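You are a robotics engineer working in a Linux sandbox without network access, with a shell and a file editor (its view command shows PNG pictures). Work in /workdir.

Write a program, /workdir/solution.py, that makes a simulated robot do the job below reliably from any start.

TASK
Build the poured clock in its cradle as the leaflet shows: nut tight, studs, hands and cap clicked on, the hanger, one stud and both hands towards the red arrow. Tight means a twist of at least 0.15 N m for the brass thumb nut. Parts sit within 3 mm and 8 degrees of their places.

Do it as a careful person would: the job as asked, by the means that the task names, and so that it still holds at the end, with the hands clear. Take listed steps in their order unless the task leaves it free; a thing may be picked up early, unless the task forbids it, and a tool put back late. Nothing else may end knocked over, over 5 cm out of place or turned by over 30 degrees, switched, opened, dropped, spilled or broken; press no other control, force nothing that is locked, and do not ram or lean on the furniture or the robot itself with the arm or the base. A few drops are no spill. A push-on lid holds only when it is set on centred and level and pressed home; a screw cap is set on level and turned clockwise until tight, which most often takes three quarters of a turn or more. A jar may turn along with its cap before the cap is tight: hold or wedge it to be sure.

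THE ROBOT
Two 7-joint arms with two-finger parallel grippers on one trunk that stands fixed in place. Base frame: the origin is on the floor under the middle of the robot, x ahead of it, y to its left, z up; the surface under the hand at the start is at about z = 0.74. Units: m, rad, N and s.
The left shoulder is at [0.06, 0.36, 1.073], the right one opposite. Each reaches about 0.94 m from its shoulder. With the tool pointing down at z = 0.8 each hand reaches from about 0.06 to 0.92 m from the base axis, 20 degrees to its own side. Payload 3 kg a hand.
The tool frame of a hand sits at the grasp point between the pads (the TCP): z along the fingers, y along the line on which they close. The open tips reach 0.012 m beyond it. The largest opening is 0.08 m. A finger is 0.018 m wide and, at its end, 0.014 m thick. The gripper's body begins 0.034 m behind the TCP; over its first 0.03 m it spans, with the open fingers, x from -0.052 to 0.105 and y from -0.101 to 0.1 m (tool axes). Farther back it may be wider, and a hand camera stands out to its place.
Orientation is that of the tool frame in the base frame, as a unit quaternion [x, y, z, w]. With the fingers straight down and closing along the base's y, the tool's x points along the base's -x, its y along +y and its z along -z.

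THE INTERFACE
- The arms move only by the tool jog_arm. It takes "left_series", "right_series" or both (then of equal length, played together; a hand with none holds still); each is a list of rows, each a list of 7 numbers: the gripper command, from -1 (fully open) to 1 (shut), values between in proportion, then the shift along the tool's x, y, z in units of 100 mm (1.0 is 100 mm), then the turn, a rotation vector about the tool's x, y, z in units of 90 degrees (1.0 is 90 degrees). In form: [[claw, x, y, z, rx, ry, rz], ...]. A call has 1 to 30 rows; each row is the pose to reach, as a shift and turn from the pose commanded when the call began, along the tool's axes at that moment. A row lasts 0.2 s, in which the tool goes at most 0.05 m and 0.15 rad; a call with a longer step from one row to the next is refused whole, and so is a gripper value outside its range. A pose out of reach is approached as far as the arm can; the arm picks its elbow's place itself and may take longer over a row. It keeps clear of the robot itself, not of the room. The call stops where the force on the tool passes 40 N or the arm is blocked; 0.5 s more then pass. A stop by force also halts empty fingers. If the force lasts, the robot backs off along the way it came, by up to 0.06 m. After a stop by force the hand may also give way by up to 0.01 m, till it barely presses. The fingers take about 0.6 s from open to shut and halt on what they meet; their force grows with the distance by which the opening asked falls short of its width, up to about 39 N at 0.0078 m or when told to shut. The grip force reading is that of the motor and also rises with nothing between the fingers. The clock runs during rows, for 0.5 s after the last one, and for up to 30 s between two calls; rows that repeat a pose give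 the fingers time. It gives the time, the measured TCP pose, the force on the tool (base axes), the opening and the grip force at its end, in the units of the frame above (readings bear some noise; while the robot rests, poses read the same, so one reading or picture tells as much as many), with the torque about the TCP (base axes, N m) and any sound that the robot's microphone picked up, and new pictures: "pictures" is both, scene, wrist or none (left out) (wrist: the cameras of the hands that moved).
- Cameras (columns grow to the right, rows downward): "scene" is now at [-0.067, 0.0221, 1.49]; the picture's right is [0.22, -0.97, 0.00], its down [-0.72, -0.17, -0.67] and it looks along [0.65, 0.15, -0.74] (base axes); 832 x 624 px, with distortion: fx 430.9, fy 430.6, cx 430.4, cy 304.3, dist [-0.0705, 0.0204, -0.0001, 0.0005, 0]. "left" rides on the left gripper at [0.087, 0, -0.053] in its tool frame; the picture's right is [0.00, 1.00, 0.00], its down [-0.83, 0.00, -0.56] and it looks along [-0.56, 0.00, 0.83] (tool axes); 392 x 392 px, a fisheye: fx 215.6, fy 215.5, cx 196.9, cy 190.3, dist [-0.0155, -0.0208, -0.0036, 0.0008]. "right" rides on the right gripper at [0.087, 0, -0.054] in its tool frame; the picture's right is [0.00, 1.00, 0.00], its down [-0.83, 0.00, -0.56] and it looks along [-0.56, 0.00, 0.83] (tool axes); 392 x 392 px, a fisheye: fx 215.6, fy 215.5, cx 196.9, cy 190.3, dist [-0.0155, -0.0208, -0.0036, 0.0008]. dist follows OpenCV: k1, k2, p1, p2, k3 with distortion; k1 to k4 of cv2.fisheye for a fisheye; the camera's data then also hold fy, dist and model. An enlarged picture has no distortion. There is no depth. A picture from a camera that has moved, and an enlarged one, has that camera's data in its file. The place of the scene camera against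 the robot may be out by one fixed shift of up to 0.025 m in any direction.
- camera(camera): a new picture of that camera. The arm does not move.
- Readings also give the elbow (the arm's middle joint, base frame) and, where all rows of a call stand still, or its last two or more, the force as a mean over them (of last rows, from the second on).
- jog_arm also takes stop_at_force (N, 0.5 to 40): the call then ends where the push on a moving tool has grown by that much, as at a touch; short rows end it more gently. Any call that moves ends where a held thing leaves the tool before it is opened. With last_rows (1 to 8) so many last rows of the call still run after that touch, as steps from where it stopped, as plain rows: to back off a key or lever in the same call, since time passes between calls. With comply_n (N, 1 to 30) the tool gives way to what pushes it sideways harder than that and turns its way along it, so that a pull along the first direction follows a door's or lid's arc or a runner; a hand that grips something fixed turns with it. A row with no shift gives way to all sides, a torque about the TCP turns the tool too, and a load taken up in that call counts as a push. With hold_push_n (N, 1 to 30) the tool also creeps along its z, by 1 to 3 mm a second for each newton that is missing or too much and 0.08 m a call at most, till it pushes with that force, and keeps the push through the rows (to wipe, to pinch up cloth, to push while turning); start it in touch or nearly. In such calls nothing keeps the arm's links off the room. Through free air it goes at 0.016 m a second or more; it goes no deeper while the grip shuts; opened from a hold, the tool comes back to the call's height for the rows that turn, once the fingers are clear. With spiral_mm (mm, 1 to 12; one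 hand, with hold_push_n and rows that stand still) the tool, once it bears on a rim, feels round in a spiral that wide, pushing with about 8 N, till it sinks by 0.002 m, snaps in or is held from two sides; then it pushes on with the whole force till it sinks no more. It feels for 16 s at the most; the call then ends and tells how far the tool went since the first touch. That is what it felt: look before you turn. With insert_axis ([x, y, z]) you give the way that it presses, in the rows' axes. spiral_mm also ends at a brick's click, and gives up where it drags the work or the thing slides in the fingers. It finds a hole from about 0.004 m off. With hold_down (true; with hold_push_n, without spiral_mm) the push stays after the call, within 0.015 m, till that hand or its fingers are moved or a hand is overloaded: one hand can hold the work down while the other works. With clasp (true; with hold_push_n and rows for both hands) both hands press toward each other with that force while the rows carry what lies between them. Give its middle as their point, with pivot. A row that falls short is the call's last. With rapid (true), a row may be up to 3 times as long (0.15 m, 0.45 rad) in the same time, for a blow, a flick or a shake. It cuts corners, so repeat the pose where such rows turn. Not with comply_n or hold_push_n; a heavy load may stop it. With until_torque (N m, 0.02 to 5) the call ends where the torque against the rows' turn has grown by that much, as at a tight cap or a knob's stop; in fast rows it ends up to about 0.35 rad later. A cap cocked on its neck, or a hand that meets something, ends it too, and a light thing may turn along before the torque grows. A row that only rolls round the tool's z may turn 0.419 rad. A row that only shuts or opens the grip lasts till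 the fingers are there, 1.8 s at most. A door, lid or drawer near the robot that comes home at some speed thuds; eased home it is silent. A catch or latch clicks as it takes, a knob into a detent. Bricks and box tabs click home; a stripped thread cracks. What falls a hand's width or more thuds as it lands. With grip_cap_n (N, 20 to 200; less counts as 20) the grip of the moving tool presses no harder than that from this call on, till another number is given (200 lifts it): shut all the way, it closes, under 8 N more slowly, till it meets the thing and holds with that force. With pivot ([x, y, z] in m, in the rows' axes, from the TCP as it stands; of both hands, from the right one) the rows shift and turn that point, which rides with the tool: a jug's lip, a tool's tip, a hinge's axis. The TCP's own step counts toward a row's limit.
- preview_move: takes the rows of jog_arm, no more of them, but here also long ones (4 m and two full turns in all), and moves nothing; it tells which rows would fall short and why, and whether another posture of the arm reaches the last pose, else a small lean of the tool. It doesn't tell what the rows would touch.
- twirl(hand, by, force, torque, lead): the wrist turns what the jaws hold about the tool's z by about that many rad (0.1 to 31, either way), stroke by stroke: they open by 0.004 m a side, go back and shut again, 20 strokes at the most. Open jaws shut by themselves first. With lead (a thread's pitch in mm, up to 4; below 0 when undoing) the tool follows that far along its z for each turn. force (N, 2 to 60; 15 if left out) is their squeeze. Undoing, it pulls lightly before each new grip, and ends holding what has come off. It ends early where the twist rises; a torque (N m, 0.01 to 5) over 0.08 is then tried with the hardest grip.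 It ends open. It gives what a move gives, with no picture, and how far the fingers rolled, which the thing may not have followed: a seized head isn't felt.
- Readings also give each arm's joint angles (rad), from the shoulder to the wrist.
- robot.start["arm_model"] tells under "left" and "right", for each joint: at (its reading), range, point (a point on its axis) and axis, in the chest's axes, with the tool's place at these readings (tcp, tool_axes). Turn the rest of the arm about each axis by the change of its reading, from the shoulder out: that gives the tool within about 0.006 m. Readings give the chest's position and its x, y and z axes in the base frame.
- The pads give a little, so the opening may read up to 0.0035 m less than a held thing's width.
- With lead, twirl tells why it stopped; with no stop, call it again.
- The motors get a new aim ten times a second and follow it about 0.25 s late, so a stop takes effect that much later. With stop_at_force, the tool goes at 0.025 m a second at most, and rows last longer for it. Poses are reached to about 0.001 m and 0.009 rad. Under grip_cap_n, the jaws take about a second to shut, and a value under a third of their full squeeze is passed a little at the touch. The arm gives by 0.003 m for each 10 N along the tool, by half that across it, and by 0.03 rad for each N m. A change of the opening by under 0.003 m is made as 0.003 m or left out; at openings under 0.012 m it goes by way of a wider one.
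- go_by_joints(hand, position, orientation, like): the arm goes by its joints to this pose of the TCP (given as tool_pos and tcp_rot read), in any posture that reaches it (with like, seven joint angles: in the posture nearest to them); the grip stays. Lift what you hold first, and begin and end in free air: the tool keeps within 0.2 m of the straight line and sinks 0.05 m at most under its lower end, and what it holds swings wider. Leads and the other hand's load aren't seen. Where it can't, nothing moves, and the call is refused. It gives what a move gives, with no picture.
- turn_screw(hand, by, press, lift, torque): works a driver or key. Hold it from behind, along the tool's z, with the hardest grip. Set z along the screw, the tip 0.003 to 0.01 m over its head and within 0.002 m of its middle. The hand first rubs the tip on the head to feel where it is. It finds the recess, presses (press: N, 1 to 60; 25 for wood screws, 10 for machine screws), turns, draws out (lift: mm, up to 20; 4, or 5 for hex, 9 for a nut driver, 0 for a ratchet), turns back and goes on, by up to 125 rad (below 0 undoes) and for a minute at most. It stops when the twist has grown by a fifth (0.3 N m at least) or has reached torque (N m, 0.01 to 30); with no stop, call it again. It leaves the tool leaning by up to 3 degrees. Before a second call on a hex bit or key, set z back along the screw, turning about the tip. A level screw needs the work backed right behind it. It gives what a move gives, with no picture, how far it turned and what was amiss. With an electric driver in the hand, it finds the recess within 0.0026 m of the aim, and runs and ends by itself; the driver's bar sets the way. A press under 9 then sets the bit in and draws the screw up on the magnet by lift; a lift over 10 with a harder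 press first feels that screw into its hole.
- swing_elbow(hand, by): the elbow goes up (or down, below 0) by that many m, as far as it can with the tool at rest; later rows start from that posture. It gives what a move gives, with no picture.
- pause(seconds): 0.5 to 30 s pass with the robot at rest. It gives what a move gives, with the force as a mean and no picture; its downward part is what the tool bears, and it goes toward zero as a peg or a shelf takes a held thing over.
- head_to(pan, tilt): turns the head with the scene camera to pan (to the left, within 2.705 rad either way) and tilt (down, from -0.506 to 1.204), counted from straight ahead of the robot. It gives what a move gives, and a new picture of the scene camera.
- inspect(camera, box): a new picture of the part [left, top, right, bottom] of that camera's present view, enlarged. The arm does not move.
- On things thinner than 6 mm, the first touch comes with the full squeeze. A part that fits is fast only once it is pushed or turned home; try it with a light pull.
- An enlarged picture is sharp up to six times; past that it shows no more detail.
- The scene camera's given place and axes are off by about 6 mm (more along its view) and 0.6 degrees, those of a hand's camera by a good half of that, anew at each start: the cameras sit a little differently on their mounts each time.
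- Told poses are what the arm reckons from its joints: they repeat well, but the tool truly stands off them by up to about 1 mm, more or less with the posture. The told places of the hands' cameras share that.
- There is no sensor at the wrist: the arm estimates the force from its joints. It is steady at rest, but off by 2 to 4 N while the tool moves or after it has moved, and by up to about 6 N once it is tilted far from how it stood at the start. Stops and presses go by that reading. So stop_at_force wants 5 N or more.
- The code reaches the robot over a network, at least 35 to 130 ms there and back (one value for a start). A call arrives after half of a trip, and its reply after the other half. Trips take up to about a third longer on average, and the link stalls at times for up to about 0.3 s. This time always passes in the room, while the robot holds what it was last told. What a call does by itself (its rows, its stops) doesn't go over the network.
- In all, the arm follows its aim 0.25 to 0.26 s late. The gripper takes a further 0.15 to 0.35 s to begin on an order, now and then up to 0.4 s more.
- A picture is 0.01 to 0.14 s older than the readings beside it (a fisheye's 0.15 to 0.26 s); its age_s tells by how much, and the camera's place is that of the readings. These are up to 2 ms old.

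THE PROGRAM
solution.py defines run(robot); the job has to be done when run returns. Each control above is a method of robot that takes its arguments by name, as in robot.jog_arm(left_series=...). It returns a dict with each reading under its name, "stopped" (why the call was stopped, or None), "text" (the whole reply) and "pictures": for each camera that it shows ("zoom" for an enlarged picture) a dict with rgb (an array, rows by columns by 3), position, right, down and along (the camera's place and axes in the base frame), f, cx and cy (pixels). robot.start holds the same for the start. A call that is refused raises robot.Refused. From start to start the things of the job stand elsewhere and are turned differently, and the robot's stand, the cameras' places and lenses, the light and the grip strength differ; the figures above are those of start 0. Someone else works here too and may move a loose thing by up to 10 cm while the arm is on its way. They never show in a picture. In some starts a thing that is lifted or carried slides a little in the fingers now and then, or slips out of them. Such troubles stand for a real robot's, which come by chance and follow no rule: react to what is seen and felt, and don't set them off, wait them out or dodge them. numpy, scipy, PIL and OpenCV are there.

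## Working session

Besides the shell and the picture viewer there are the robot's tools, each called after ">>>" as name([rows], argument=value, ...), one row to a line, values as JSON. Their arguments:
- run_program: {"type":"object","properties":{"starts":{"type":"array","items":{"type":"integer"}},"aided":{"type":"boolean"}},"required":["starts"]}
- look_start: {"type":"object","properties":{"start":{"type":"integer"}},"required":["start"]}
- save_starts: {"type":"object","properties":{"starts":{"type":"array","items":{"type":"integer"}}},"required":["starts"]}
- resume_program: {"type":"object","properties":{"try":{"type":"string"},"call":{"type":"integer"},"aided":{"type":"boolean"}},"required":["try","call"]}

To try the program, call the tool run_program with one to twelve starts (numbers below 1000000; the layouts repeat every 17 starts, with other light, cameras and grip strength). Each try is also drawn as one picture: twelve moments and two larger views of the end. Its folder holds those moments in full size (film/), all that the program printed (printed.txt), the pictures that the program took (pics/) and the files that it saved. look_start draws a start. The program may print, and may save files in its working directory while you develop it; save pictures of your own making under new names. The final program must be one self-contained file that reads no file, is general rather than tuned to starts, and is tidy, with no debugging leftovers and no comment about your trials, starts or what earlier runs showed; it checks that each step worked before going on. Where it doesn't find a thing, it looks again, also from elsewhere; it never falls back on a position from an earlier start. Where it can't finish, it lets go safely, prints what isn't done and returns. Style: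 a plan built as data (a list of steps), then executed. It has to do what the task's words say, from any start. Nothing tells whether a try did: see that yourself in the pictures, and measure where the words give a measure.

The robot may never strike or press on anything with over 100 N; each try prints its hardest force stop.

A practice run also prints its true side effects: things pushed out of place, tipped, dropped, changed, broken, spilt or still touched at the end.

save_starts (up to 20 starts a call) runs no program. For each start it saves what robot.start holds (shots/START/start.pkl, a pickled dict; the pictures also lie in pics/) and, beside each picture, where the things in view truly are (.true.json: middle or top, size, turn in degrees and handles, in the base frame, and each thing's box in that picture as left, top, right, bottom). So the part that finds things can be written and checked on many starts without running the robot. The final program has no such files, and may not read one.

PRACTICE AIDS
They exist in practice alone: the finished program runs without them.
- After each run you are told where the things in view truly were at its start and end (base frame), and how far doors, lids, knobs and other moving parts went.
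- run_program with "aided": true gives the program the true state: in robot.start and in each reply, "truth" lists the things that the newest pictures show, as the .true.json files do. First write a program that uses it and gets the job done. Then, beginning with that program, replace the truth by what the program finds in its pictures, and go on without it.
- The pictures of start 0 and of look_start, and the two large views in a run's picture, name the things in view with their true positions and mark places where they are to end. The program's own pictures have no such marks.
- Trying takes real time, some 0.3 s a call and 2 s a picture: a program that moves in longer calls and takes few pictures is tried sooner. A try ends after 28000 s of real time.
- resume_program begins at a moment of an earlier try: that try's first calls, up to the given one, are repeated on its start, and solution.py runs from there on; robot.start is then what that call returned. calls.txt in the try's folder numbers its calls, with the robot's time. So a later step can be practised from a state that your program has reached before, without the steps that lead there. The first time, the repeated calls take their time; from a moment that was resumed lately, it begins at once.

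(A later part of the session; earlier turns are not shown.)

```bash
cd /workdir; cat src/a_base.py src/b_vision.py
```

```text
"""Builds the poured clock in its cradle, in the order of the leaflet.

The head camera finds the things roughly, the hand cameras measure them, and a small planner picks
the arm and the grasp for each part. Lengths are in m; the sizes of the parts are written in mm.
"""
from collections import namedtuple
from itertools import accumulate, product

import cv2
import numpy as np
from scipy.optimize import least_squares
from scipy.spatial.transform import Rotation

MM = 0.001
DEG = np.pi / 180
UP = np.array([0.0, 0.0, 1.0])
DOWN = np.diag([-1.0, 1.0, -1.0])  # a tool that points down, its camera towards the robot
TABLE = 0.74  # about; each thing's height is measured
norm = np.linalg.norm


class Trouble(Exception):
    """A step did not go as it should and has to be tried again."""


# ---------------------------------------------------------------- geometry

def turn(x=0.0, y=0.0, z=0.0):
    """The matrix of a rotation vector."""
    return cv2.Rodrigues(np.array([x, y, z], float))[0]


def rotvec(rot):
    return Rotation.from_matrix(rot).as_rotvec()


def level(angle):
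    """The level unit vector at this angle."""
    return np.array([np.cos(angle), np.sin(angle), 0.0])


def bearing(vector):
    return np.arctan2(vector[1], vector[0])


def wrap(angle, period=2 * np.pi):
    return (angle + period / 2) % period - period / 2


def off_ray(eye, through, point):
    """How far a point lies off the ray from the eye through another one."""
    return norm(np.cross(through - eye, point - eye)) / norm(through - eye)


def attitude(heading, lean=0.0):
    """A tool whose camera looks along the heading and whose fingers lean that way."""
    return turn(z=heading) @ turn(y=-lean) @ DOWN


class Pose:
    """A place and an orientation. Calling it maps points from its frame to the outer one."""

    def __init__(self, at=(0, 0, 0), rot=np.eye(3)):
        self.at, self.rot = np.array(at, float), np.array(rot, float)

    def __call__(self, points):
        return np.asarray(points) @ self.rot.T + self.at

    def __matmul__(self, other):
        return Pose(self(other.at), self.rot @ other.rot)

    def __add__(self, shift):
        return Pose(self.at + shift, self.rot)

    @property
    def inverse(self):
        return Pose(-self.at @ self.rot, self.rot.T)

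    @property
    def yaw(self):
        return bearing(self.rot[:, 0])

    @property
    def tilt(self):
        return np.arccos(np.clip(self.rot[2, 2], -1, 1))


def flat(at, yaw=0.0):
    return Pose(at, turn(z=yaw))


def drum(radius, *heights, at=(0, 0), count=40):
    """Rings round an upright axis, from sizes in mm."""
    return MM * np.array([radius * level(angle) + [*at, height] for height in heights
                          for angle in np.arange(count) * 2 * np.pi / count])


def block(xs, ys, zs):
    """All points of a grid, from sizes in mm."""
    return MM * np.array(list(product(xs, ys, zs)), float)



# ---------------------------------------------------------------- measuring in pictures

CUES = {  # each is high on one kind of surface, whatever the light
    "brass": lambda r, g, b: np.maximum(1 - b / np.maximum(r, g), -0.1),
    "shiny brass": lambda r, g, b: np.maximum(CUES["brass"](r, g, b), (b - 195) / 80),  # it may mirror a lamp
    "red": lambda r, g, b: 1 - g / r,
    "white": lambda r, g, b: np.log(np.minimum(r, b)),
    "dark": lambda r, g, b: -0.5 * np.log(r + g + b),
    "blue": lambda r, g, b: np.minimum((b - r) / (b + r), 0.3),
    "hole": lambda r, g, b: -0.2 * np.log(np.maximum(b - 0.7 * r, 0) + 8),
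}
Outline = namedtuple("Outline", "points normals cues")
Estimate = namedtuple("Estimate", "pose cov support")  # support: the share of the outline seen on edges


class View:
    """An enlarged picture and its camera."""

    def __init__(self, picture):
        self.camera = Pose(picture["position"], np.array([picture["right"], picture["down"], picture["along"]]).T)
        self.focal, self.middle = picture["f"], np.array([picture["cx"], picture["cy"]])
        self.rgb = cv2.GaussianBlur(picture["rgb"].astype(np.float32), (0, 0), 0.8) + 2
        self.maps = {}

    def project(self, points):
        local = (points - self.camera.at) @ self.camera.rot
        return self.middle + self.focal * local[..., :2] / np.maximum(local[..., 2:], MM)

    def sample(self, points):
        """The colours at a grid of points, NaN where they are out of sight."""
        pixels = self.project(points).astype(np.float32)
        return cv2.remap(self.rgb, pixels, None, cv2.INTER_LINEAR, borderValue=(np.nan,) * 3)

    def pixel_size(self, point):
        return self.camera.inverse(point)[2] / self.focal

    def slopes(self, outline, pose):
        """How far each point of an outline moves outward (pixels) with the shifts and turns of the pose."""
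        moves = (self.project(outline.points + 1e-5 * np.eye(3)[:, None]) - self.project(outline.points)) / 1e-5
        shifts = (moves * outline.normals).sum(2).T
        return np.hstack([shifts, np.cross(outline.points - pose.at, shifts)])

    def rim(self, solid):
        """The corners of a convex solid that make its silhouette, in order and closed."""
        order = cv2.convexHull(self.project(solid).astype(np.float32), returnPoints=False)[:, 0]
        return solid[np.r_[order, order[0]]]

    def blank(self, solids):
        """Rules out what these convex solids hide."""
        for solid in solids:
            cv2.fillConvexPoly(self.rgb, self.project(self.rim(solid)).round().astype(np.int32), (np.nan,) * 3)
        self.maps = {}

    def outline(self, shape, pose, spacing=4):
        """Points along the edges of a shape: convex solids (or bare edges) with their cues, front ones last."""
        rims = [self.rim(pose(solid)) if len(solid) > 2 else pose(solid) for _, solid in shape]
        corners = [self.project(rim) for rim in rims]
        sides = [np.diff(ring, axis=0) for ring in corners]
        outward = [side[:, ::-1] * [1, -1] / (norm(side, axis=1, keepdims=True) + 1e-9) for side in sides]
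        found = []
        for index, (cue, _) in enumerate(shape):
            way = np.r_[0, np.cumsum(norm(sides[index], axis=1))]
            marks = np.arange(spacing / 2, min(way[-1], 4000) if cue else 0, spacing)
            points = np.array([np.interp(marks, way, column) for column in rims[index].T]).T
            seen = np.ones(len(marks), bool)
            for other, (other_cue, solid) in enumerate(shape):
                if len(solid) > 2 and (other > index or other < index and other_cue == cue):
                    beyond = self.project(points) @ outward[other].T - (corners[other][1:] * outward[other]).sum(1)
                    seen &= beyond.max(1) > 1.5
            normals = outward[index][np.searchsorted(way, marks[seen]) - 1]
            found.append((points[seen], normals, np.full(len(normals), cue or "")))
        return Outline(*(np.concatenate(column) for column in zip(*found)))

    def contrast(self, outline, pixels, gap):
        """The cue inside less the cue outside, at a row of pixels for each point. NaN where hidden."""
        values = np.zeros(pixels.shape[:2])
        for cue in set(outline.cues):
            if cue not in self.maps:
                self.maps[cue] = CUES[cue](*cv2.split(self.rgb))
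            own = outline.cues == cue
            for sign in (1, -1):
                spots = (pixels[own] - sign * gap * outline.normals[own, None]).astype(np.float32)
                values[own] += sign * cv2.remap(self.maps[cue], spots, None, cv2.INTER_LINEAR, borderValue=np.nan)
        return values

    def edges(self, outline, reach):
        """For each point of an outline, how far out the best edge lies (pixels) and how clear it is."""
        offsets = np.arange(-reach - 1, reach + 2)
        pixels = self.project(outline.points)[:, None] + offsets[:, None] * outline.normals[:, None]
        profile = self.contrast(outline, pixels, 1.5)
        visible = np.isfinite(profile[:, reach - 1:reach + 4]).all(1)
        profile = np.nan_to_num(profile)
        best = (profile * (1 - 0.6 * (offsets / (reach + 1)) ** 2))[:, 1:-1].argmax(1) + 1
        before, peak, after = (profile[np.arange(len(best)), best + step] for step in (-1, 0, 1))
        fraction = np.clip(0.5 * (after - before) / np.maximum(2 * peak - before - after, 1e-6), -1, 1)
        return offsets[best] + fraction, np.clip((peak - 0.02) / 0.06, 0, 1) * visible, visible


def guess(pose, shifts, turns):
    """An estimate that may be off by about these shifts (mm) and turns (degrees) along x, y and z."""
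    return Estimate(pose, np.diag(np.r_[np.ones(3) * shifts * MM, np.ones(3) * turns * DEG] ** 2), 0.0)


def widened(estimate, shifts):
    return estimate._replace(cov=estimate.cov + guess(None, shifts, 0).cov)


def nudged(pose, change):
    return Pose(pose.at + change[:3], turn(*change[3:]) @ pose.rot)


def search(view, shape, estimate):
    """Tries a grid of likely poses. Returns the one with the most contrast and the grid's step in pixels."""
    pose, root = estimate.pose, np.linalg.cholesky(estimate.cov)
    outline = view.outline(shape, pose, 6)
    if len(outline.points) < 6:
        raise Trouble("a thing is out of sight")
    _, sigmas, axes = np.linalg.svd(view.slopes(outline, pose) @ root, full_matrices=False)
    sigmas *= np.sqrt(2 / len(outline.points))
    step = 2
    while np.prod(2 * np.round(2.8 * sigmas / step) + 1) > 5000:
        step *= 1.1
    counts = np.round(2.8 * sigmas / step)
    grid = np.array(list(product(*(np.arange(-count, count + 1) for count in counts)))) * step / (sigmas + 1e-9)
    changes = grid @ axes @ root.T
    points = outline.points[:, None] + changes[:, :3] + np.cross(changes[:, 3:], outline.points[:, None] - pose.at)
    scores = np.clip(np.nan_to_num(view.contrast(outline, view.project(points), step)), -0.3, 0.3).sum(0)
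    return nudged(pose, changes[(scores * (1 - 0.012 * (grid ** 2).sum(1))).argmax()]), step


def observe(view, shape, estimate):
    """Improves an estimate by pulling the outline of the shape onto the edges in a view."""
    prior = estimate.cov + guess(None, 0.3, 0.05).cov
    pose, step = search(view, shape, estimate._replace(cov=prior))
    stiffness = np.linalg.inv(prior)
    for reach in np.geomspace(max(2.5 * step, 1.5 * MM / view.pixel_size(pose.at)), 4, 7).round().astype(int):
        outline = view.outline(shape, pose)
        offsets, clear, visible = view.edges(outline, reach)
        slopes = view.slopes(outline, pose)
        weights = clear / (1 + (offsets / (0.4 * reach)) ** 2) ** 2 * 25 / (visible.sum() + 25)
        cov = np.linalg.inv(stiffness + slopes.T @ (weights[:, None] * slopes))
        back = np.r_[estimate.pose.at - pose.at, rotvec(estimate.pose.rot @ pose.rot.T)]
        pose = nudged(pose, cov @ (slopes.T @ (weights * offsets) + stiffness @ back))
    return Estimate(pose, cov, (clear / (1 + (offsets / 1.5) ** 4)).sum() / (visible.sum() + 5))


def likeliest(views, shape, guesses):
    """Follows each guess through all views and returns the estimate that explains them best."""
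    results = []
    for first in guesses:
        steps = list(accumulate(views, lambda estimate, view: observe(view, shape, estimate), initial=first))[1:]
        moved = steps[-1].pose.at - first.pose.at
        support = np.mean([step.support for step in steps])
        results.append((support - 0.005 * moved[2] ** 2 / first.cov[2, 2], steps[-1]._replace(support=support)))
    return max(results, key=lambda result: result[0])[1]
```

```bash
cd /workdir; cat src/c_parts.py src/d_arm.py
```

```text
# ---------------------------------------------------------------- the parts

# A part's frame has its origin in the middle of the underside (for a stud: of its head), z along the shaft
# and x towards the hanger, the arrow or the tip. The cradle's origin is on the table, under the nest.

def pointer(cue, length):
    blade = np.vstack([block([x], [-half, half], [1.5, 4]) for x, half in ((4, 4.5), (length - 8, 3.5), (length, 0))])
    return [(cue, blade), (cue, drum(8.2, 0, 4))]


def facing_sides():
    """The edges of both finger pads, fully open, as their own camera sees them (tool frame)."""
    edges = MM * np.array([[(9.3, 41.5, 9.35), (9.3, 46.5, 9.35)], [(9.7, 48.75, 8.3), (9.7, 48.9, -4.2)],
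                           [(8.5, 48, -5.7), (-6.5, 47.85, -5.7)], [(-7.6, 46, -5.63), (-7.6, 42, -5.63)]])
    return [("dark", (edge * [1, side, 1])[::side]) for edge in edges for side in (1, -1)]


def placed(shape, pose):
    return [(cue, pose(solid)) for cue, solid in shape]


def points_of(shape):
    return np.vstack([solid for _, solid in shape])


PADS = facing_sides()
CASE = np.vstack([block([-27.7, 27.7], [-26.5, 26.5], [1, 14.6]), block([-26.5, 26.5], [-27.7, 27.7], [1, 14.6]),
                  block([-26.5, 26.5], [-26.5, 26.5], [0, 15.7])])
HANGER = block([28, 46], [-8, 8], [0, 2])
SHAFT = [("brass", drum(4.6, 16, 30)), (None, drum(2.5, 31, 38)), ("brass", drum(1.5, 38, 47))]
BASE = [("brass", block([-101.2, 131.2], [-101.2, 101.2], [0, 18])),
        ("red", np.vstack([block([99.5], [-12.5, 12.5], [18]), block([128], [0], [18])]))]
POSTS = [("dark", drum(6.7, 21, 45.6, at=corner)) for corner in product((-50, 50), repeat=2)]
NEST = [block([-33, 33], [-33, 33], [30])] + [block([17 * x, 33 * x], [17 * y, 33 * y], [37])
                                              for x, y in product((-1, 1), repeat=2)]
STUD = [("shiny brass", np.vstack([drum(2.45, 0, -4), drum(1.5, -5.4)])),
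        ("shiny brass", np.vstack([drum(6.42, 0, 8), drum(5.7, 8.7)]))]
NUT = [("shiny brass", drum(11.2, 0, 9.1)), ("dark", drum(4.3, 9.1))]
CAP = [("red", np.vstack([drum(6.46, 0.1, 8.1), drum(5.8, 8.75)]))]
HOLE_CIRCLE = 71.3

# The ways in which a thing may rest: a turn, and by how many degrees about x, y and z it may differ from that.
UPRIGHT = [(np.eye(3), (0.5, 0.5, 0.1))]
LYING = [(turn(z=yaw) @ turn(y=90 * DEG), (0.5, 0.5, 10)) for yaw in np.arange(0, 360, 30) * DEG]
LEANING = [(turn(*level(way) * 26 * DEG), (6, 6, 0.1)) for way in np.arange(0, 360, 60) * DEG]
SQUARE = [(turn(z=yaw), 6) for yaw in np.arange(0, 90, 15) * DEG]
POINTING = [(np.eye(3), (1.5, 1.5, 5))]


class Part:
    """A kind of thing. The fingers take it by a body of this width and height, keeping off its lowest part.

    It stands a foot above the ground, and can be taken alike from so many sides (0: it is round).
    """

    def __init__(self, shape, rests, width, height, foot=0.0, sides=0, keep_off=-np.inf, middle=None):
        self.shape, self.rests, self.sides = shape, rests, sides
        self.width, self.height, self.foot, self.keep_off = MM * np.array([width, height, foot, keep_off])
        self.middle = MM * np.array(middle or (0, 0, height / 2))


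PARTS = {
    "cradle": Part(BASE + POSTS, [(np.eye(3), (0.1, 0.1, 3))], 200, 18, sides=1, middle=(109, 0, 18)),
    "movement": Part([("dark", CASE)] + SHAFT, SQUARE, 56, 16, sides=4, keep_off=3.5),
    "face": Part([("blue", drum(85, 0, 6, count=90))], [(np.eye(3), (1.5, 1.5, 0.1))], 170, 6),
    "nut": Part(NUT, UPRIGHT + LEANING, 22.5, 9, keep_off=2),
    "stud": Part(STUD, UPRIGHT + LYING, 13, 8.7, foot=5.4),
    "yellow hand": Part(pointer("brass", 42.7), POINTING, 16, 4, foot=8, sides=2, keep_off=-1),
    "white hand": Part(pointer("white", 60.8), POINTING, 16, 4, foot=8, sides=2, keep_off=-1),
    "cap": Part(CAP, UPRIGHT + LYING, 13, 8.75),
}


def identify(kind, views, rough, doubt):
    """The pose of a thing whose middle is within about this doubt (mm) of where the rough pose has it."""
    part = PARTS[kind]
    middle = Pose(rough(part.middle), rough.rot) if kind != "cradle" else rough @ Pose(part.middle)
    guesses = [guess(middle @ Pose(rot=rot) @ Pose(-part.middle), (doubt, doubt, 4), turns) for rot, turns in part.rests]
    found = likeliest(views, part.shape, guesses)
    if kind == "movement":
        quarters = [found.pose @ flat((0, 0, 0), yaw) for yaw in np.arange(4) * 90 * DEG]
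        return found._replace(pose=max(quarters, key=lambda pose: hanger_clarity(views, pose)))
    if kind in ("stud", "cap") and found.pose.tilt < 20 * DEG and top_roughness(views, found.pose) > 0.05:
        flipped = found.pose @ Pose(2 * part.middle, turn(x=np.pi))
        return likeliest(views, part.shape, [guess(flipped, 1.5, 0.5)])
    return found


def hanger_clarity(views, pose):
    """How clearly edges show where the hanger of a movement in this pose would have them."""
    clarity = []
    for view in views:
        outline = view.outline([("dark", HANGER), (None, CASE * [1.08, 1.08, 1])], pose, 3)
        pixels = view.project(outline.points)[:, None] + np.arange(-3, 4)[:, None] * outline.normals[:, None]
        clarity.extend(np.minimum(np.ptp(np.nan_to_num(view.contrast(outline, pixels, 1)), axis=1), 0.1))
    return np.sum(clarity) / (len(clarity) + 20)


def top_roughness(views, pose):
    """How uneven the top of a stud or cap looks. It is plain unless the pin or the hole is up."""
    points = np.vstack([drum(radius, 9, count=24) for radius in (1, 2, 3, 4)])
    plane = np.c_[points[:, :2], np.ones(len(points))]
    shades = [np.nan_to_num(np.log(view.sample(pose(points)[None])[0].sum(1))) for view in views]
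    return min((shade - plane @ np.linalg.lstsq(plane, shade, rcond=None)[0]).std() for shade in shades)


def hole_bearing(views, face):
    """The bearing of one of the four stud holes of the face."""
    rings = np.array([face(drum(HOLE_CIRCLE + offset, 6, count=720)) for offset in (-0.8, 0, 0.8)])
    dark = np.concatenate([CUES["hole"](*view.sample(rings).transpose(2, 0, 1)).mean(0).reshape(4, -1) for view in views])
    profile = np.nanmean(dark, axis=0)
    return face.yaw + np.argmax(sum(np.roll(profile, step) for step in range(-3, 4))) * 0.5 * DEG

# ---------------------------------------------------------------- the arms

TIP = 12.3 * MM  # how far the fingers reach beyond the TCP
WIDEST = 0.08
FULL_STRETCH = 0.715  # from the shoulder to the wrist
BODY = np.vstack([block(range(-32, 33, 16), range(-102, 103, 17), [-39]), block([-32, 32], [-102, 102], [-65, -90]),
                  block([-54], range(-45, 46, 15), [-46, -90]), block([50, 67, 84, 101], range(-36, 37, 18), [-50]),
                  block([101], [-36, 0, 36], [-90]), drum(75, -140, -200, -260, count=10)])  # points on a hand


def finger_points(width, opening):
    """Points all over the fingers on their way between two openings (tool frame)."""
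    return np.vstack([block(np.linspace(-9, 9, 5), side * np.linspace(width / 2 / MM, opening / 2 / MM + thick, 6), [z])
                      for side in (-1, 1) for z, thick in ((TIP / MM, 14), (3, 15), (-6, 17), (-20, 25))])


def finger_solids(opening):
    """What the fingers hide from their camera (tool frame)."""
    return [block([-x, x], side * (opening / 2 / MM + np.array(ys)), zs) for side in (-1, 1)
            for x, ys, zs in ((10.5, [0.5, 13], [-7, 10.5]), (13, [3, 28], [-45, -4]))]


class Chain:
    """The joints of one arm, to tell which poses it reaches."""

    def __init__(self, model, chest):
        self.rest = np.array(model["at"])
        self.low, self.high = np.array(model["range"]).T
        self.axes = np.array(model["axis"]) @ chest.rot.T
        self.points = chest(model["point"])
        self.tool = chest @ Pose(model["tcp"], np.array(model["tool_axes"]).T)

    def forward(self, joints):
        moved, points, axes = Pose(), [], []
        for point, axis, angle in zip(self.points, self.axes, joints - self.rest):
            points.append(moved(point))
            axes.append(moved.rot @ axis)
            rot = turn(*axis * angle)
            moved = moved @ Pose(point - rot @ point, rot)
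        tool = moved @ self.tool
        return tool, np.hstack([np.cross(axes, tool.at - points), axes]).T

    def solve(self, pose, joints, rounds):
        """Joint angles for a pose, starting from the given ones, and by how much they miss it."""
        for _ in range(rounds):
            tool, jacobian = self.forward(joints)
            error = np.r_[pose.at - tool.at, rotvec(pose.rot @ tool.rot.T)]
            inverse = jacobian.T @ np.linalg.inv(jacobian @ jacobian.T + 1e-4 * np.eye(6))
            ease = np.maximum(0, self.low + 0.3 - joints) - np.maximum(0, joints - self.high + 0.3)
            step = inverse @ error + 0.3 * (ease - inverse @ jacobian @ ease)
            joints = np.clip(joints + step * min(1, 0.4 / (abs(step).max() + 1e-9)), self.low, self.high)
        return joints, norm(error[:3]) + 0.1 * norm(error[3:])


class Arm:
    """One arm with its gripper. It keeps track of the commanded pose, from which rows are counted."""

    def __init__(self, rig, side):
        self.rig, self.side = rig, side
        start = rig.robot.start
        self.chain = Chain(start["arm_model"][side], Pose(start["chest position"], np.array(start["chest axes"]).T))
        self.shoulder = self.chain.points[0]
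        rest = self.chain.tool
        self.middle_twist = (bearing(-rest.rot[:, 0]) - bearing(rest.at - self.shoulder) + self.chain.axes[6, 2]
                             * ((self.chain.low[6] + self.chain.high[6]) / 2 - self.chain.rest[6]))
        outward = np.sign(self.shoulder[1])
        self.parking = Pose([0.34, outward * 0.5, TABLE + 0.27], attitude(outward * 15 * DEG))
        self.optics = start["pictures"][side]
        self.lens = self.told_lens = self.pose.inverse @ View(self.optics).camera
        self.opening, self.load, self.hold = self.reading("grip_width"), None, None
        self.take_measured()

    def reading(self, name):
        return self.rig.readings[f"{self.side}_{name}"]

    @property
    def pose(self):
        return Pose(self.reading("tool_pos"), Rotation.from_quat(self.reading("tcp_rot")).as_matrix())

    @property
    def force(self):
        return np.array(self.reading("ft_force"))

    def take_measured(self):
        self.aim, self.doubt, self.samples = self.pose, np.inf, 0

    def polar(self, pose):
        """A pose as distance, azimuth, height, twist and swing about this shoulder."""
        offset = pose.at - self.shoulder
        rot = turn(z=-bearing(offset)) @ pose.rot @ DOWN
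        swing = np.cross(UP, rot[:, 2])
        swing *= np.arctan2(norm(swing), rot[2, 2]) / max(norm(swing), 1e-9)
        twist = self.middle_twist + wrap(bearing(turn(*-swing) @ rot[:, 0]) - self.middle_twist)
        return np.array([norm(offset[:2]), bearing(offset), offset[2], twist, *swing[:2]])

    def arc(self, start, end, count, pull_in=0.0):
        """Poses from one to the other that stay within the range of the wrist."""
        first, last = self.polar(start), self.polar(end)
        poses = []
        for share in np.linspace(0, 1, count + 1)[1:]:
            distance, azimuth, height, twist, *swing = first + (last - first) * share
            place = self.shoulder + (distance - pull_in * np.sin(np.pi * share)) * level(azimuth) + height * UP
            poses.append(Pose(place, turn(z=azimuth) @ turn(*swing) @ attitude(twist)))
        return poses

    def stretch(self, pose):
        x, y, z = pose.inverse(self.shoulder)
        return np.hypot(np.hypot(x, y) - 0.088, z + 0.207)

    def strain(self, pose):
        """How awkward a pose is for this arm: near 0 when easy, infinite when out of reach."""
        stretch, twist = self.stretch(pose), abs(self.polar(pose)[3] - self.middle_twist)
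        if stretch > FULL_STRETCH or twist > 158 * DEG:
            return np.inf
        return (max(0, stretch - 0.68) / 0.025) ** 2 + (max(0, twist - 110 * DEG) / (45 * DEG)) ** 2

    def reaches(self, pose):
        if np.isinf(self.strain(pose)):
            return False
        joints = self.chain.rest
        for between in self.arc(self.chain.tool, pose, 5):
            joints, _ = self.chain.solve(between, joints, 3)
        joints, miss = self.chain.solve(pose, joints, 12)
        return miss < 2 * MM and min((joints - self.chain.low).min(), (self.chain.high - joints).min()) > 0.12

    def follow(self, poses, openings=None, touching=False, **options):
        """Goes through the poses, a row for each, and returns the last reply."""
        rows = list(zip(poses, openings or [self.opening] * len(poses)))
        travelled = norm(poses[-1].at - self.aim.at)
        while rows:
            count = 15 if len(rows) > 15 and norm(np.ptp([self.polar(pose)[3] for pose, _ in rows[:30]])) > 2.5 else 30
            batch, rows = rows[:count], rows[count:]
            series = []
            for pose, opening in batch:
                step = self.aim.inverse @ pose
                series.append([float(np.clip(1 - 2 * opening / WIDEST, -1, 1)), *(10 * step.at).tolist(),
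                               *(rotvec(step.rot) / (90 * DEG)).tolist()])
            reply = self.rig.call("jog_arm", **{f"{self.side}_series": series}, **options)
            self.aim, self.opening = batch[-1]
            if reply["stopped"]:
                self.take_measured()
                if not touching:
                    raise Trouble(f"the {self.side} arm was stopped: {reply['stopped']}")
                return reply
        if not touching:
            self.settle(travelled)
        return reply

    def settle(self, travelled):
        """In free air the measured pose scatters about the commanded one, so it corrects the account."""
        measured = self.pose
        miss, twist = measured.at - self.aim.at, rotvec(measured.rot @ self.aim.rot.T)
        if np.isfinite(self.doubt) and (norm(miss) > 6 * MM or norm(twist) > 2 * DEG):
            self.take_measured()
            raise Trouble(f"the {self.side} arm fell short")
        self.samples = min(self.samples + 1, 6)
        self.doubt = min(self.doubt, 1.0) + (0.003 * travelled) ** 2
        gain = self.doubt / (self.doubt + (0.45 * MM) ** 2)
        self.doubt *= 1 - gain
        self.aim = Pose(self.aim.at + gain * miss, turn(*twist / self.samples) @ self.aim.rot)

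    def line(self, start, end, step):
        swing = rotvec(end.rot @ start.rot.T)
        count = int(max(norm(end.at - start.at) / step, norm(swing) / min(0.12, 5 * step))) + 1
        return [Pose(start.at + (end.at - start.at) * share, turn(*swing * share) @ start.rot)
                for share in np.linspace(0, 1, count + 1)[1:]]

    def move(self, pose, opening=None, step=0.03, rest=1, **options):
        """Goes straight to a pose and stays there for some rows."""
        self.opening = self.opening if opening is None else opening
        return self.follow(self.line(self.aim, pose, step) + [pose] * rest, **options)

    def grip(self, opening, **options):
        """Sets the opening and returns the width that the fingers came to."""
        self.move(self.aim, opening, rest=0, **options)
        return self.reading("grip_width")


    def clear(self, pose, terrain):
        """Tells whether the hand and its load stay well above everything in this pose."""
        points = [BODY, finger_points(0, WIDEST)]
        points += [self.hold(solid) for _, solid in PARTS[self.load].shape] if self.load else []
        return terrain.clearance(pose(np.vstack(points)), 20) > 12 * MM

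    def drawn_in(self, pose):
        """The pose, or one nearer to the shoulder if it is too far."""
        while self.stretch(pose) > FULL_STRETCH:
            pose += -2 * MM * level(bearing(pose.at - self.shoulder))
        return pose

    def travel(self, pose, terrain, opening=None):
        """Goes up, over and down to a pose, as low as the things on the way allow."""
        for pull_in, height in product((0, 0.08), TABLE + np.array([0.07, 0.1, 0.13, 0.17, 0.22, 0.28])):
            start, end = (self.drawn_in(stop + max(0, height - stop.at[2]) * UP) for stop in (self.aim, pose))
            distance, azimuth, rise, twist, *swing = abs(self.polar(end) - self.polar(start))
            count = max((np.hypot(distance + np.pi * pull_in, rise) + 0.9 * azimuth) / 0.04,
                        (azimuth + twist + norm(swing)) / 0.13)
            way = self.arc(start, end, int(count) + 1, pull_in)
            if all(self.clear(between, terrain) for between in [start] + way):
                break
        if opening is not None and abs(opening - self.opening) > MM:
            self.move(start, rest=0)
            self.opening = opening
        self.follow(self.line(self.aim, start, 0.03) + way + self.line(end, pose, 0.03) + [pose])

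    def lower(self, pose, slow=8 * MM, force=5):
        """Goes down to a pose, feeling its way at the end, and returns how far above it the tool stopped."""
        if self.aim.at[2] > pose.at[2] + slow + MM:
            self.move(pose + slow * UP, step=0.01, rest=0)
        self.move(pose, step=1.5 * MM, touching=True, stop_at_force=force)
        return self.pose.at[2] - pose.at[2]

    def rise(self, height):
        above = Pose([*self.aim.at[:2], self.pose.at[2] + height], self.aim.rot)
        self.move(self.drawn_in(above) if height > 0.03 else above, step=8 * MM, rest=0)

    def look(self, points, margin):
        """An enlarged view of these points and the margin (mm) round them."""
        corners = points[:, None] + block(*[[-margin, margin]] * 3) * 0.8
        view = self.rig.zoom(self.side, self.optics, (self.pose @ self.lens).inverse(corners.reshape(-1, 3)))
        view.tool = view.camera @ self.told_lens.inverse
        view.camera = view.tool @ self.lens
        return view

    def look_past(self, points, margin):
        """The same, with the fingers ruled out."""
        view = self.look(points, margin)
        view.blank([view.tool(solid) for solid in finger_solids(self.reading("grip_width"))])
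        return view

    def calibrate(self):
        """Finds how the camera really sits on the open gripper, from the finger pads in its picture."""
        view = self.look(self.pose(np.vstack([edge for _, edge in PADS])), 10)
        view.camera = self.told_lens
        pads = observe(view, PADS, guess(Pose(), 4, (0.35, 0.01, 0.35)))
        if pads.support > 0.6:
            self.lens = pads.pose.inverse @ self.told_lens


class Rig:
    """The robot with its newest readings."""

    def __init__(self, robot):
        self.robot, self.readings = robot, robot.start
        self.arms = [Arm(self, "left"), Arm(self, "right")]

    def call(self, control, **arguments):
        try:
            reply = getattr(self.robot, control)(**arguments)
        except self.robot.Refused as refusal:
            raise Trouble(f"{control} was refused: {refusal}") from refusal
        if "left_tool_pos" in reply:
            self.readings = reply
        return reply

    def zoom(self, camera, optics, points):
        """An enlarged view that takes in these points, given in the camera's own frame."""
        matrix = np.array([[optics["f"], 0, optics["cx"]], [0, optics["fy"], optics["cy"]], [0, 0, 1]])
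        project = cv2.fisheye.projectPoints if optics["model"] == "fisheye" else cv2.projectPoints
        ahead = np.maximum(points, [-np.inf, -np.inf, 0.02])[None]
        pixels = project(ahead, np.zeros(3), np.zeros(3), matrix, np.array(optics["dist"]))[0].reshape(-1, 2)
        size = np.array(optics["rgb"].shape[1::-1])
        half = size * np.clip((np.ptp(pixels, axis=0) / size).max(), 1 / 6, 0.9) / 2
        middle = np.clip((pixels.min(0) + pixels.max(0)) / 2, half, size - half)
        box = np.rint([*middle - half, *middle + half]).astype(int).tolist()
        return View(self.call("inspect", camera=camera, box=box)["pictures"]["zoom"])
```

```bash
cd /workdir; cat src/e_survey.py src/f_plan.py
```

```text
# ---------------------------------------------------------------- the bench from afar

BOARD = TABLE + 9 * MM
BENCH = np.dstack([*np.mgrid[270:1050, -660:700] * MM, np.full((780, 1360), BOARD)])  # a map with cells of 1 mm


def cells(points):
    """The rows and columns of the map for these points."""
    index = np.clip(np.rint((points[..., :2] - BENCH[0, 0, :2]) / MM), 0, np.array(BENCH.shape[:2]) - 1).astype(int)
    return index[..., 0], index[..., 1]


def opened(mask, size):
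    return cv2.morphologyEx(mask.astype(np.uint8), cv2.MORPH_OPEN, np.ones((size, size), np.uint8)) > 0


def closed(mask, size):
    return ~opened(~mask, size)


def hulls(mask, least):
    """The convex hulls of those patches of a mask that cover at least this many cells."""
    contours, _ = cv2.findContours(mask.astype(np.uint8), cv2.RETR_EXTERNAL, cv2.CHAIN_APPROX_SIMPLE)
    filled = np.zeros(mask.shape, np.uint8)
    for contour in contours:
        if cv2.contourArea(contour) >= least:
            cv2.fillConvexPoly(filled, cv2.convexHull(contour), 1)
    return filled > 0


def spots(mask, radius):
    """The middles of the patches of a mask that are about this large or larger, the fullest first."""
    smooth = cv2.blur(cv2.blur(mask.astype(np.float32), (radius * 3 // 2 | 1,) * 2), (radius * 3 // 2 | 1,) * 2)
    tops = (smooth > 0.55) & (smooth >= cv2.dilate(smooth, np.ones((3 * radius | 1,) * 2, np.uint8)) - 0.02)
    middles = np.rint(cv2.connectedComponentsWithStats(tops.astype(np.uint8))[3][1:]).astype(int)
    return [BENCH[row, column] for column, row in sorted(middles, key=lambda middle: -smooth[middle[1], middle[0]])]


def share(mask, points):
    return mask[cells(points)].mean()


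class Terrain:
    """The height of whatever stands on each cell of the bench."""

    def __init__(self, heights, solids=()):
        self.heights, self.grown = heights.astype(np.float32), {}
        for solid in solids:
            outline = cv2.convexHull(np.int32(cells(solid)[::-1]).T)
            patch = cv2.fillConvexPoly(np.zeros_like(self.heights), outline, float(solid[:, 2].max()))
            self.heights = np.maximum(self.heights, patch)

    def clearance(self, points, margin):
        """How far the points stay above everything that is within the margin (mm) of them."""
        if margin not in self.grown:
            self.grown[margin] = cv2.dilate(self.heights, np.ones((2 * margin + 1,) * 2, np.uint8))
        return (points[..., 2] - self.grown[margin][cells(points)]).min(-1)


class Survey:
    """Where things lie, roughly, from views that one camera took from one place."""

    def __init__(self, views):
        self.eye = views[0].camera.at
        rgb = np.fmax.reduce([view.sample(BENCH) for view in views])
        warmth = rgb[..., 0] / rgb[..., 2]
        tint = np.nanpercentile(warmth[::4, ::4], 25)
        grey = abs(warmth / tint - 1) < 0.05
        rgb /= np.median(rgb[grey][::16], axis=0)  # the table's own colour becomes 1
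        white = (rgb.min(2) > 1.15) & (abs(warmth / tint - 1.17) < 0.12)
        leaflet = np.maximum.accumulate(hulls(closed(white, 7) & (BENCH[..., 0] > 0.7), 6000), axis=0)
        self.bench = hulls(opened(grey, 15), 20000) & ~leaflet
        r, g, b = cv2.split(np.where(self.bench[..., None], rgb, 1))
        red, gold = g < 0.45 * r, closed((b < 0.5 * g) & (r > 0.85 * g), 5)
        yellow = gold & (g > 0.85) & (b < 0.36 * g)
        brown = opened((b < 0.55 * r) & ~gold & ~red, 7)
        base, black = hulls(brown, 12000), hulls(opened(np.maximum(r, b) < 0.42, 15), 1500)
        self.blue = hulls(closed(b > 1.2 * r, 5), 12000)
        self.boards = hulls(opened((b < 0.78 * r) & ~gold & ~red & ~base, 15), 6000)
        gold = closed(gold | (b < 0.65 * g) & (r > 0.85 * g) & ~self.boards & ~base, 5) & (self.blue | ~black)
        self.ground = TABLE + np.maximum(9 * MM * self.standing(self.boards, -9 * MM), 1.6 * MM * leaflet.cumsum(0))
        self.ground[self.standing(brown & self.boards, 10 * MM)] = BOARD + 10 * MM
        self.things = {kind: [] for kind in PARTS}
        for spot in spots(self.blue, 75):
            self.add("face", spot, TABLE + 42 * MM)
        for spot in spots(black & ~self.blue, 28):
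            self.add("movement", spot)
        for spot in spots(red, 6):
            if not any(self.add_cradle(board, spot) for board in spots(base, 90)):
                self.add("cap", spot)
        for spot in spots(gold, 7):
            if share(yellow, drum(4, 0) + spot) < 0.5:
                large = share(gold, block(range(-12, 13), range(-12, 13), [0]) + spot) > 0.55
                self.add("nut" if large else "stud", spot)
        self.add_pointers("white hand", white)
        self.add_pointers("yellow hand", yellow)

    def lifted(self, spot, height):
        """Where a thing is that shows at this spot of the map, if it is at this height."""
        return self.eye + (spot - self.eye) * (self.eye[2] - height) / (self.eye[2] - BOARD)

    def standing(self, mask, rise):
        """The footprint of slabs that show as this mask and reach this far up or down from the map."""
        return mask & mask[cells(self.eye + (BENCH - self.eye) / (1 - rise / (self.eye[2] - BOARD)))]

    def add(self, kind, spot, height=None, yaw=0.0):
        part = PARTS[kind]
        if height is None:
            above = part.foot + part.middle[2]
            on_board = self.boards[cells(self.lifted(spot, BOARD + above))]
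            height = above + (TABLE + 52 * MM if self.blue[cells(spot)] else BOARD if on_board else TABLE)
        self.things[kind].append(flat(self.lifted(spot, height), yaw) @ Pose(-part.middle))

    def add_cradle(self, board, red):
        """Tells whether a red spot is the arrow on the cradle's board, and notes the cradle if so."""
        offset = (self.lifted(red, TABLE + 18 * MM) - self.lifted(board, TABLE + 9 * MM))[:2]
        is_arrow = abs(norm(offset) - 94 * MM) < 14 * MM
        if is_arrow:
            self.add("cradle", red, TABLE + 18 * MM, bearing(offset))
        return is_arrow

    def add_pointers(self, kind, mask):
        """A hand is a round hub with one blade and nothing else of its colour round it."""
        blade, yaws = block(range(12, 36), [-1.5, 0, 1.5], [0]), np.arange(0, 360, 2) * DEG
        for spot in spots(closed(mask, 5) & self.bench, 8):
            fills = np.array([share(mask, flat(spot, yaw)(blade)) for yaw in yaws])
            if fills.max() > 0.6 and fills.mean() < 0.2:
                self.add(kind, spot, yaw=bearing(sum(fill ** 4 * level(yaw) for fill, yaw in zip(fills, yaws))))


class Head:
    """The head camera. Things that a hand has measured teach it where it really is."""

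    DOUBT = np.r_[[16 * MM] * 3, [0.6 * DEG] * 3]
    HALVES = [block([270, 1000], sides, [TABLE / MM]) for sides in ((-20, 690), (-640, 70))]

    def __init__(self, rig):
        self.rig, self.lessons = rig, {}
        self.optics = rig.call("head_to", pan=0.0, tilt=0.8)["pictures"]["scene"]
        self.told = self.camera = View(self.optics).camera

    def look(self, points):
        view = self.rig.zoom("scene", self.optics, self.camera.inverse(points))
        view.camera = self.camera
        return view

    def refresh(self):
        self.views = [self.look(half) for half in self.HALVES]
        self.survey = Survey(self.views)

    def learn(self, kind, seen, true):
        middle, spread = PARTS[kind].middle, 4 * MM if kind == "movement" else 1.5 * MM
        ray = self.camera.inverse(seen(middle))
        self.lessons[kind] = ray / norm(ray) / spread, true(middle)

        def misses(change):
            camera = nudged(self.told, change * self.DOUBT)
            return np.concatenate([change, *(np.cross(ray, camera.inverse(at)) for ray, at in self.lessons.values())])

        self.camera = nudged(self.told, least_squares(misses, np.zeros(6), loss="soft_l1", f_scale=2).x * self.DOUBT)
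        for view in self.views:
            view.camera = self.camera
        self.survey = Survey(self.views)


# ---------------------------------------------------------------- choosing arm and grasp

GAP = 10 * MM  # by how much the fingers open wider than a part
Route = namedtuple("Route", "cost arm hold pick place")  # hold: the part in the tool's frame; then two tool poses


def spun(pose, count=24):
    return [pose @ flat((0, 0, 0), yaw) for yaw in np.arange(count) * 2 * np.pi / count]


def holds(part, rot):
    """The places between the pads for a part that is turned like this, each with its cost."""
    line = np.linspace(-0.5, 0.5, 29)[:, None] * part.height * rot[:, 2]
    for middle in block(range(-8, 9, 2), [0], np.arange(4, 15)):
        x, _, z = (middle + line).T
        overlap = np.mean((abs(x) < 9 * MM) & (z > -6 * MM) & (z < TIP))
        hold = Pose(middle - rot @ part.middle, rot)
        lowest = hold.inverse(block([-9, 9], [0], [TIP / MM]))[:, 2].min()
        if overlap * part.height > 3 * MM and lowest >= part.keep_off:
            yield 4 * (1 - overlap) ** 2 + (middle[0] / (11 * MM)) ** 2, hold


def posture_cost(arm, tool):
    """Low for a tool that points down, within easy reach, with its camera towards the robot."""
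    tilt, roll = np.arccos(np.clip(-tool.rot[2, 2], -1, 1)), abs(tool.rot[2, 1])
    if tilt > 58 * DEG or roll > 0.6:
        return np.inf
    twist = wrap(bearing(tool.rot[:, 1]) - 90 * DEG - bearing(tool.at - arm.shoulder))
    return arm.strain(tool) + (tilt / (32 * DEG)) ** 2 + (roll / 0.35) ** 2 + (twist / np.pi) ** 2


def crowding_costs(terrain, tools, fingers):
    """For each tool pose: 0 with plenty of room round the fingers, infinite if the hand would touch something."""
    tips, body = (np.array([tool(points) for tool in tools]) for points in (fingers, BODY))
    room = {margin: terrain.clearance(tips, margin) / MM for margin in (0, 2, 5, 9)}
    costs = 4 * (room[2] < 0.5) + (room[5] < 0.5) + 0.3 * (room[9] < 0.5) + 0.3 * np.clip(2 - room[2], 0, 1.5)
    return np.where((room[0] < 0.5) | (terrain.clearance(body, 10) < 0), np.inf, costs)


def first_reached(arm, costs, tools):
    """The cheapest of these tool poses that the arm really reaches, with its cost."""
    for index in np.argsort(costs):
        if np.isfinite(costs[index]) and arm.reaches(tools[index]):
            return costs[index], tools[index]
    return np.inf, None


def best_pose(arms, terrain, tools, fingers):
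    """The arm and the one of these tool poses that suit best."""
    crowding = crowding_costs(terrain, tools, fingers)
    choices = [(*first_reached(arm, crowding + [posture_cost(arm, tool) for tool in tools], tools), arm) for arm in arms]
    _, tool, arm = min(choices, key=lambda choice: choice[0])
    if tool is None:
        raise Trouble("no arm gets there")
    return arm, tool


def plan_route(arms, terrain, part, start, goals, leans):
    """The best way to take a part from where it is to one of the goals in one go, or None."""
    fingers = finger_points(part.width, part.width + GAP)
    starts, options = [start] if part.sides else spun(start), []
    for arm, lean, side in product(arms, leans, spun(Pose(), part.sides or 1)):
        rot = attitude(0, lean).T @ side.rot
        grasp = Pose(TIP * UP, rot).inverse
        ends = [[(cost, pose) for pose in poses if np.isfinite(cost := posture_cost(arm, pose @ grasp))]
                for poses in (starts, goals)]
        if all(ends):
            least = sum(min(cost for cost, _ in end) for end in ends)
            options += [(least + cost, cost, arm, hold, ends) for cost, hold in holds(part, rot)]
    best = Route(np.inf, None, None, None, None)
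    for least, hold_cost, arm, hold, ends in sorted(options, key=lambda option: option[0]):
        if least >= best.cost:
            break
        tools = [[pose @ hold.inverse for _, pose in end] for end in ends]
        costs = [crowding_costs(terrain, poses, fingers) + [cost for cost, _ in end] for poses, end in zip(tools, ends)]
        if hold_cost + costs[0].min() + costs[1].min() < best.cost:
            (pick_cost, pick), (place_cost, place) = (first_reached(arm, *end) for end in zip(costs, tools))
            route = Route(hold_cost + pick_cost + place_cost, arm, hold, pick, place)
            best = min(best, route, key=lambda route: route.cost)
    return best if best.arm else None
```

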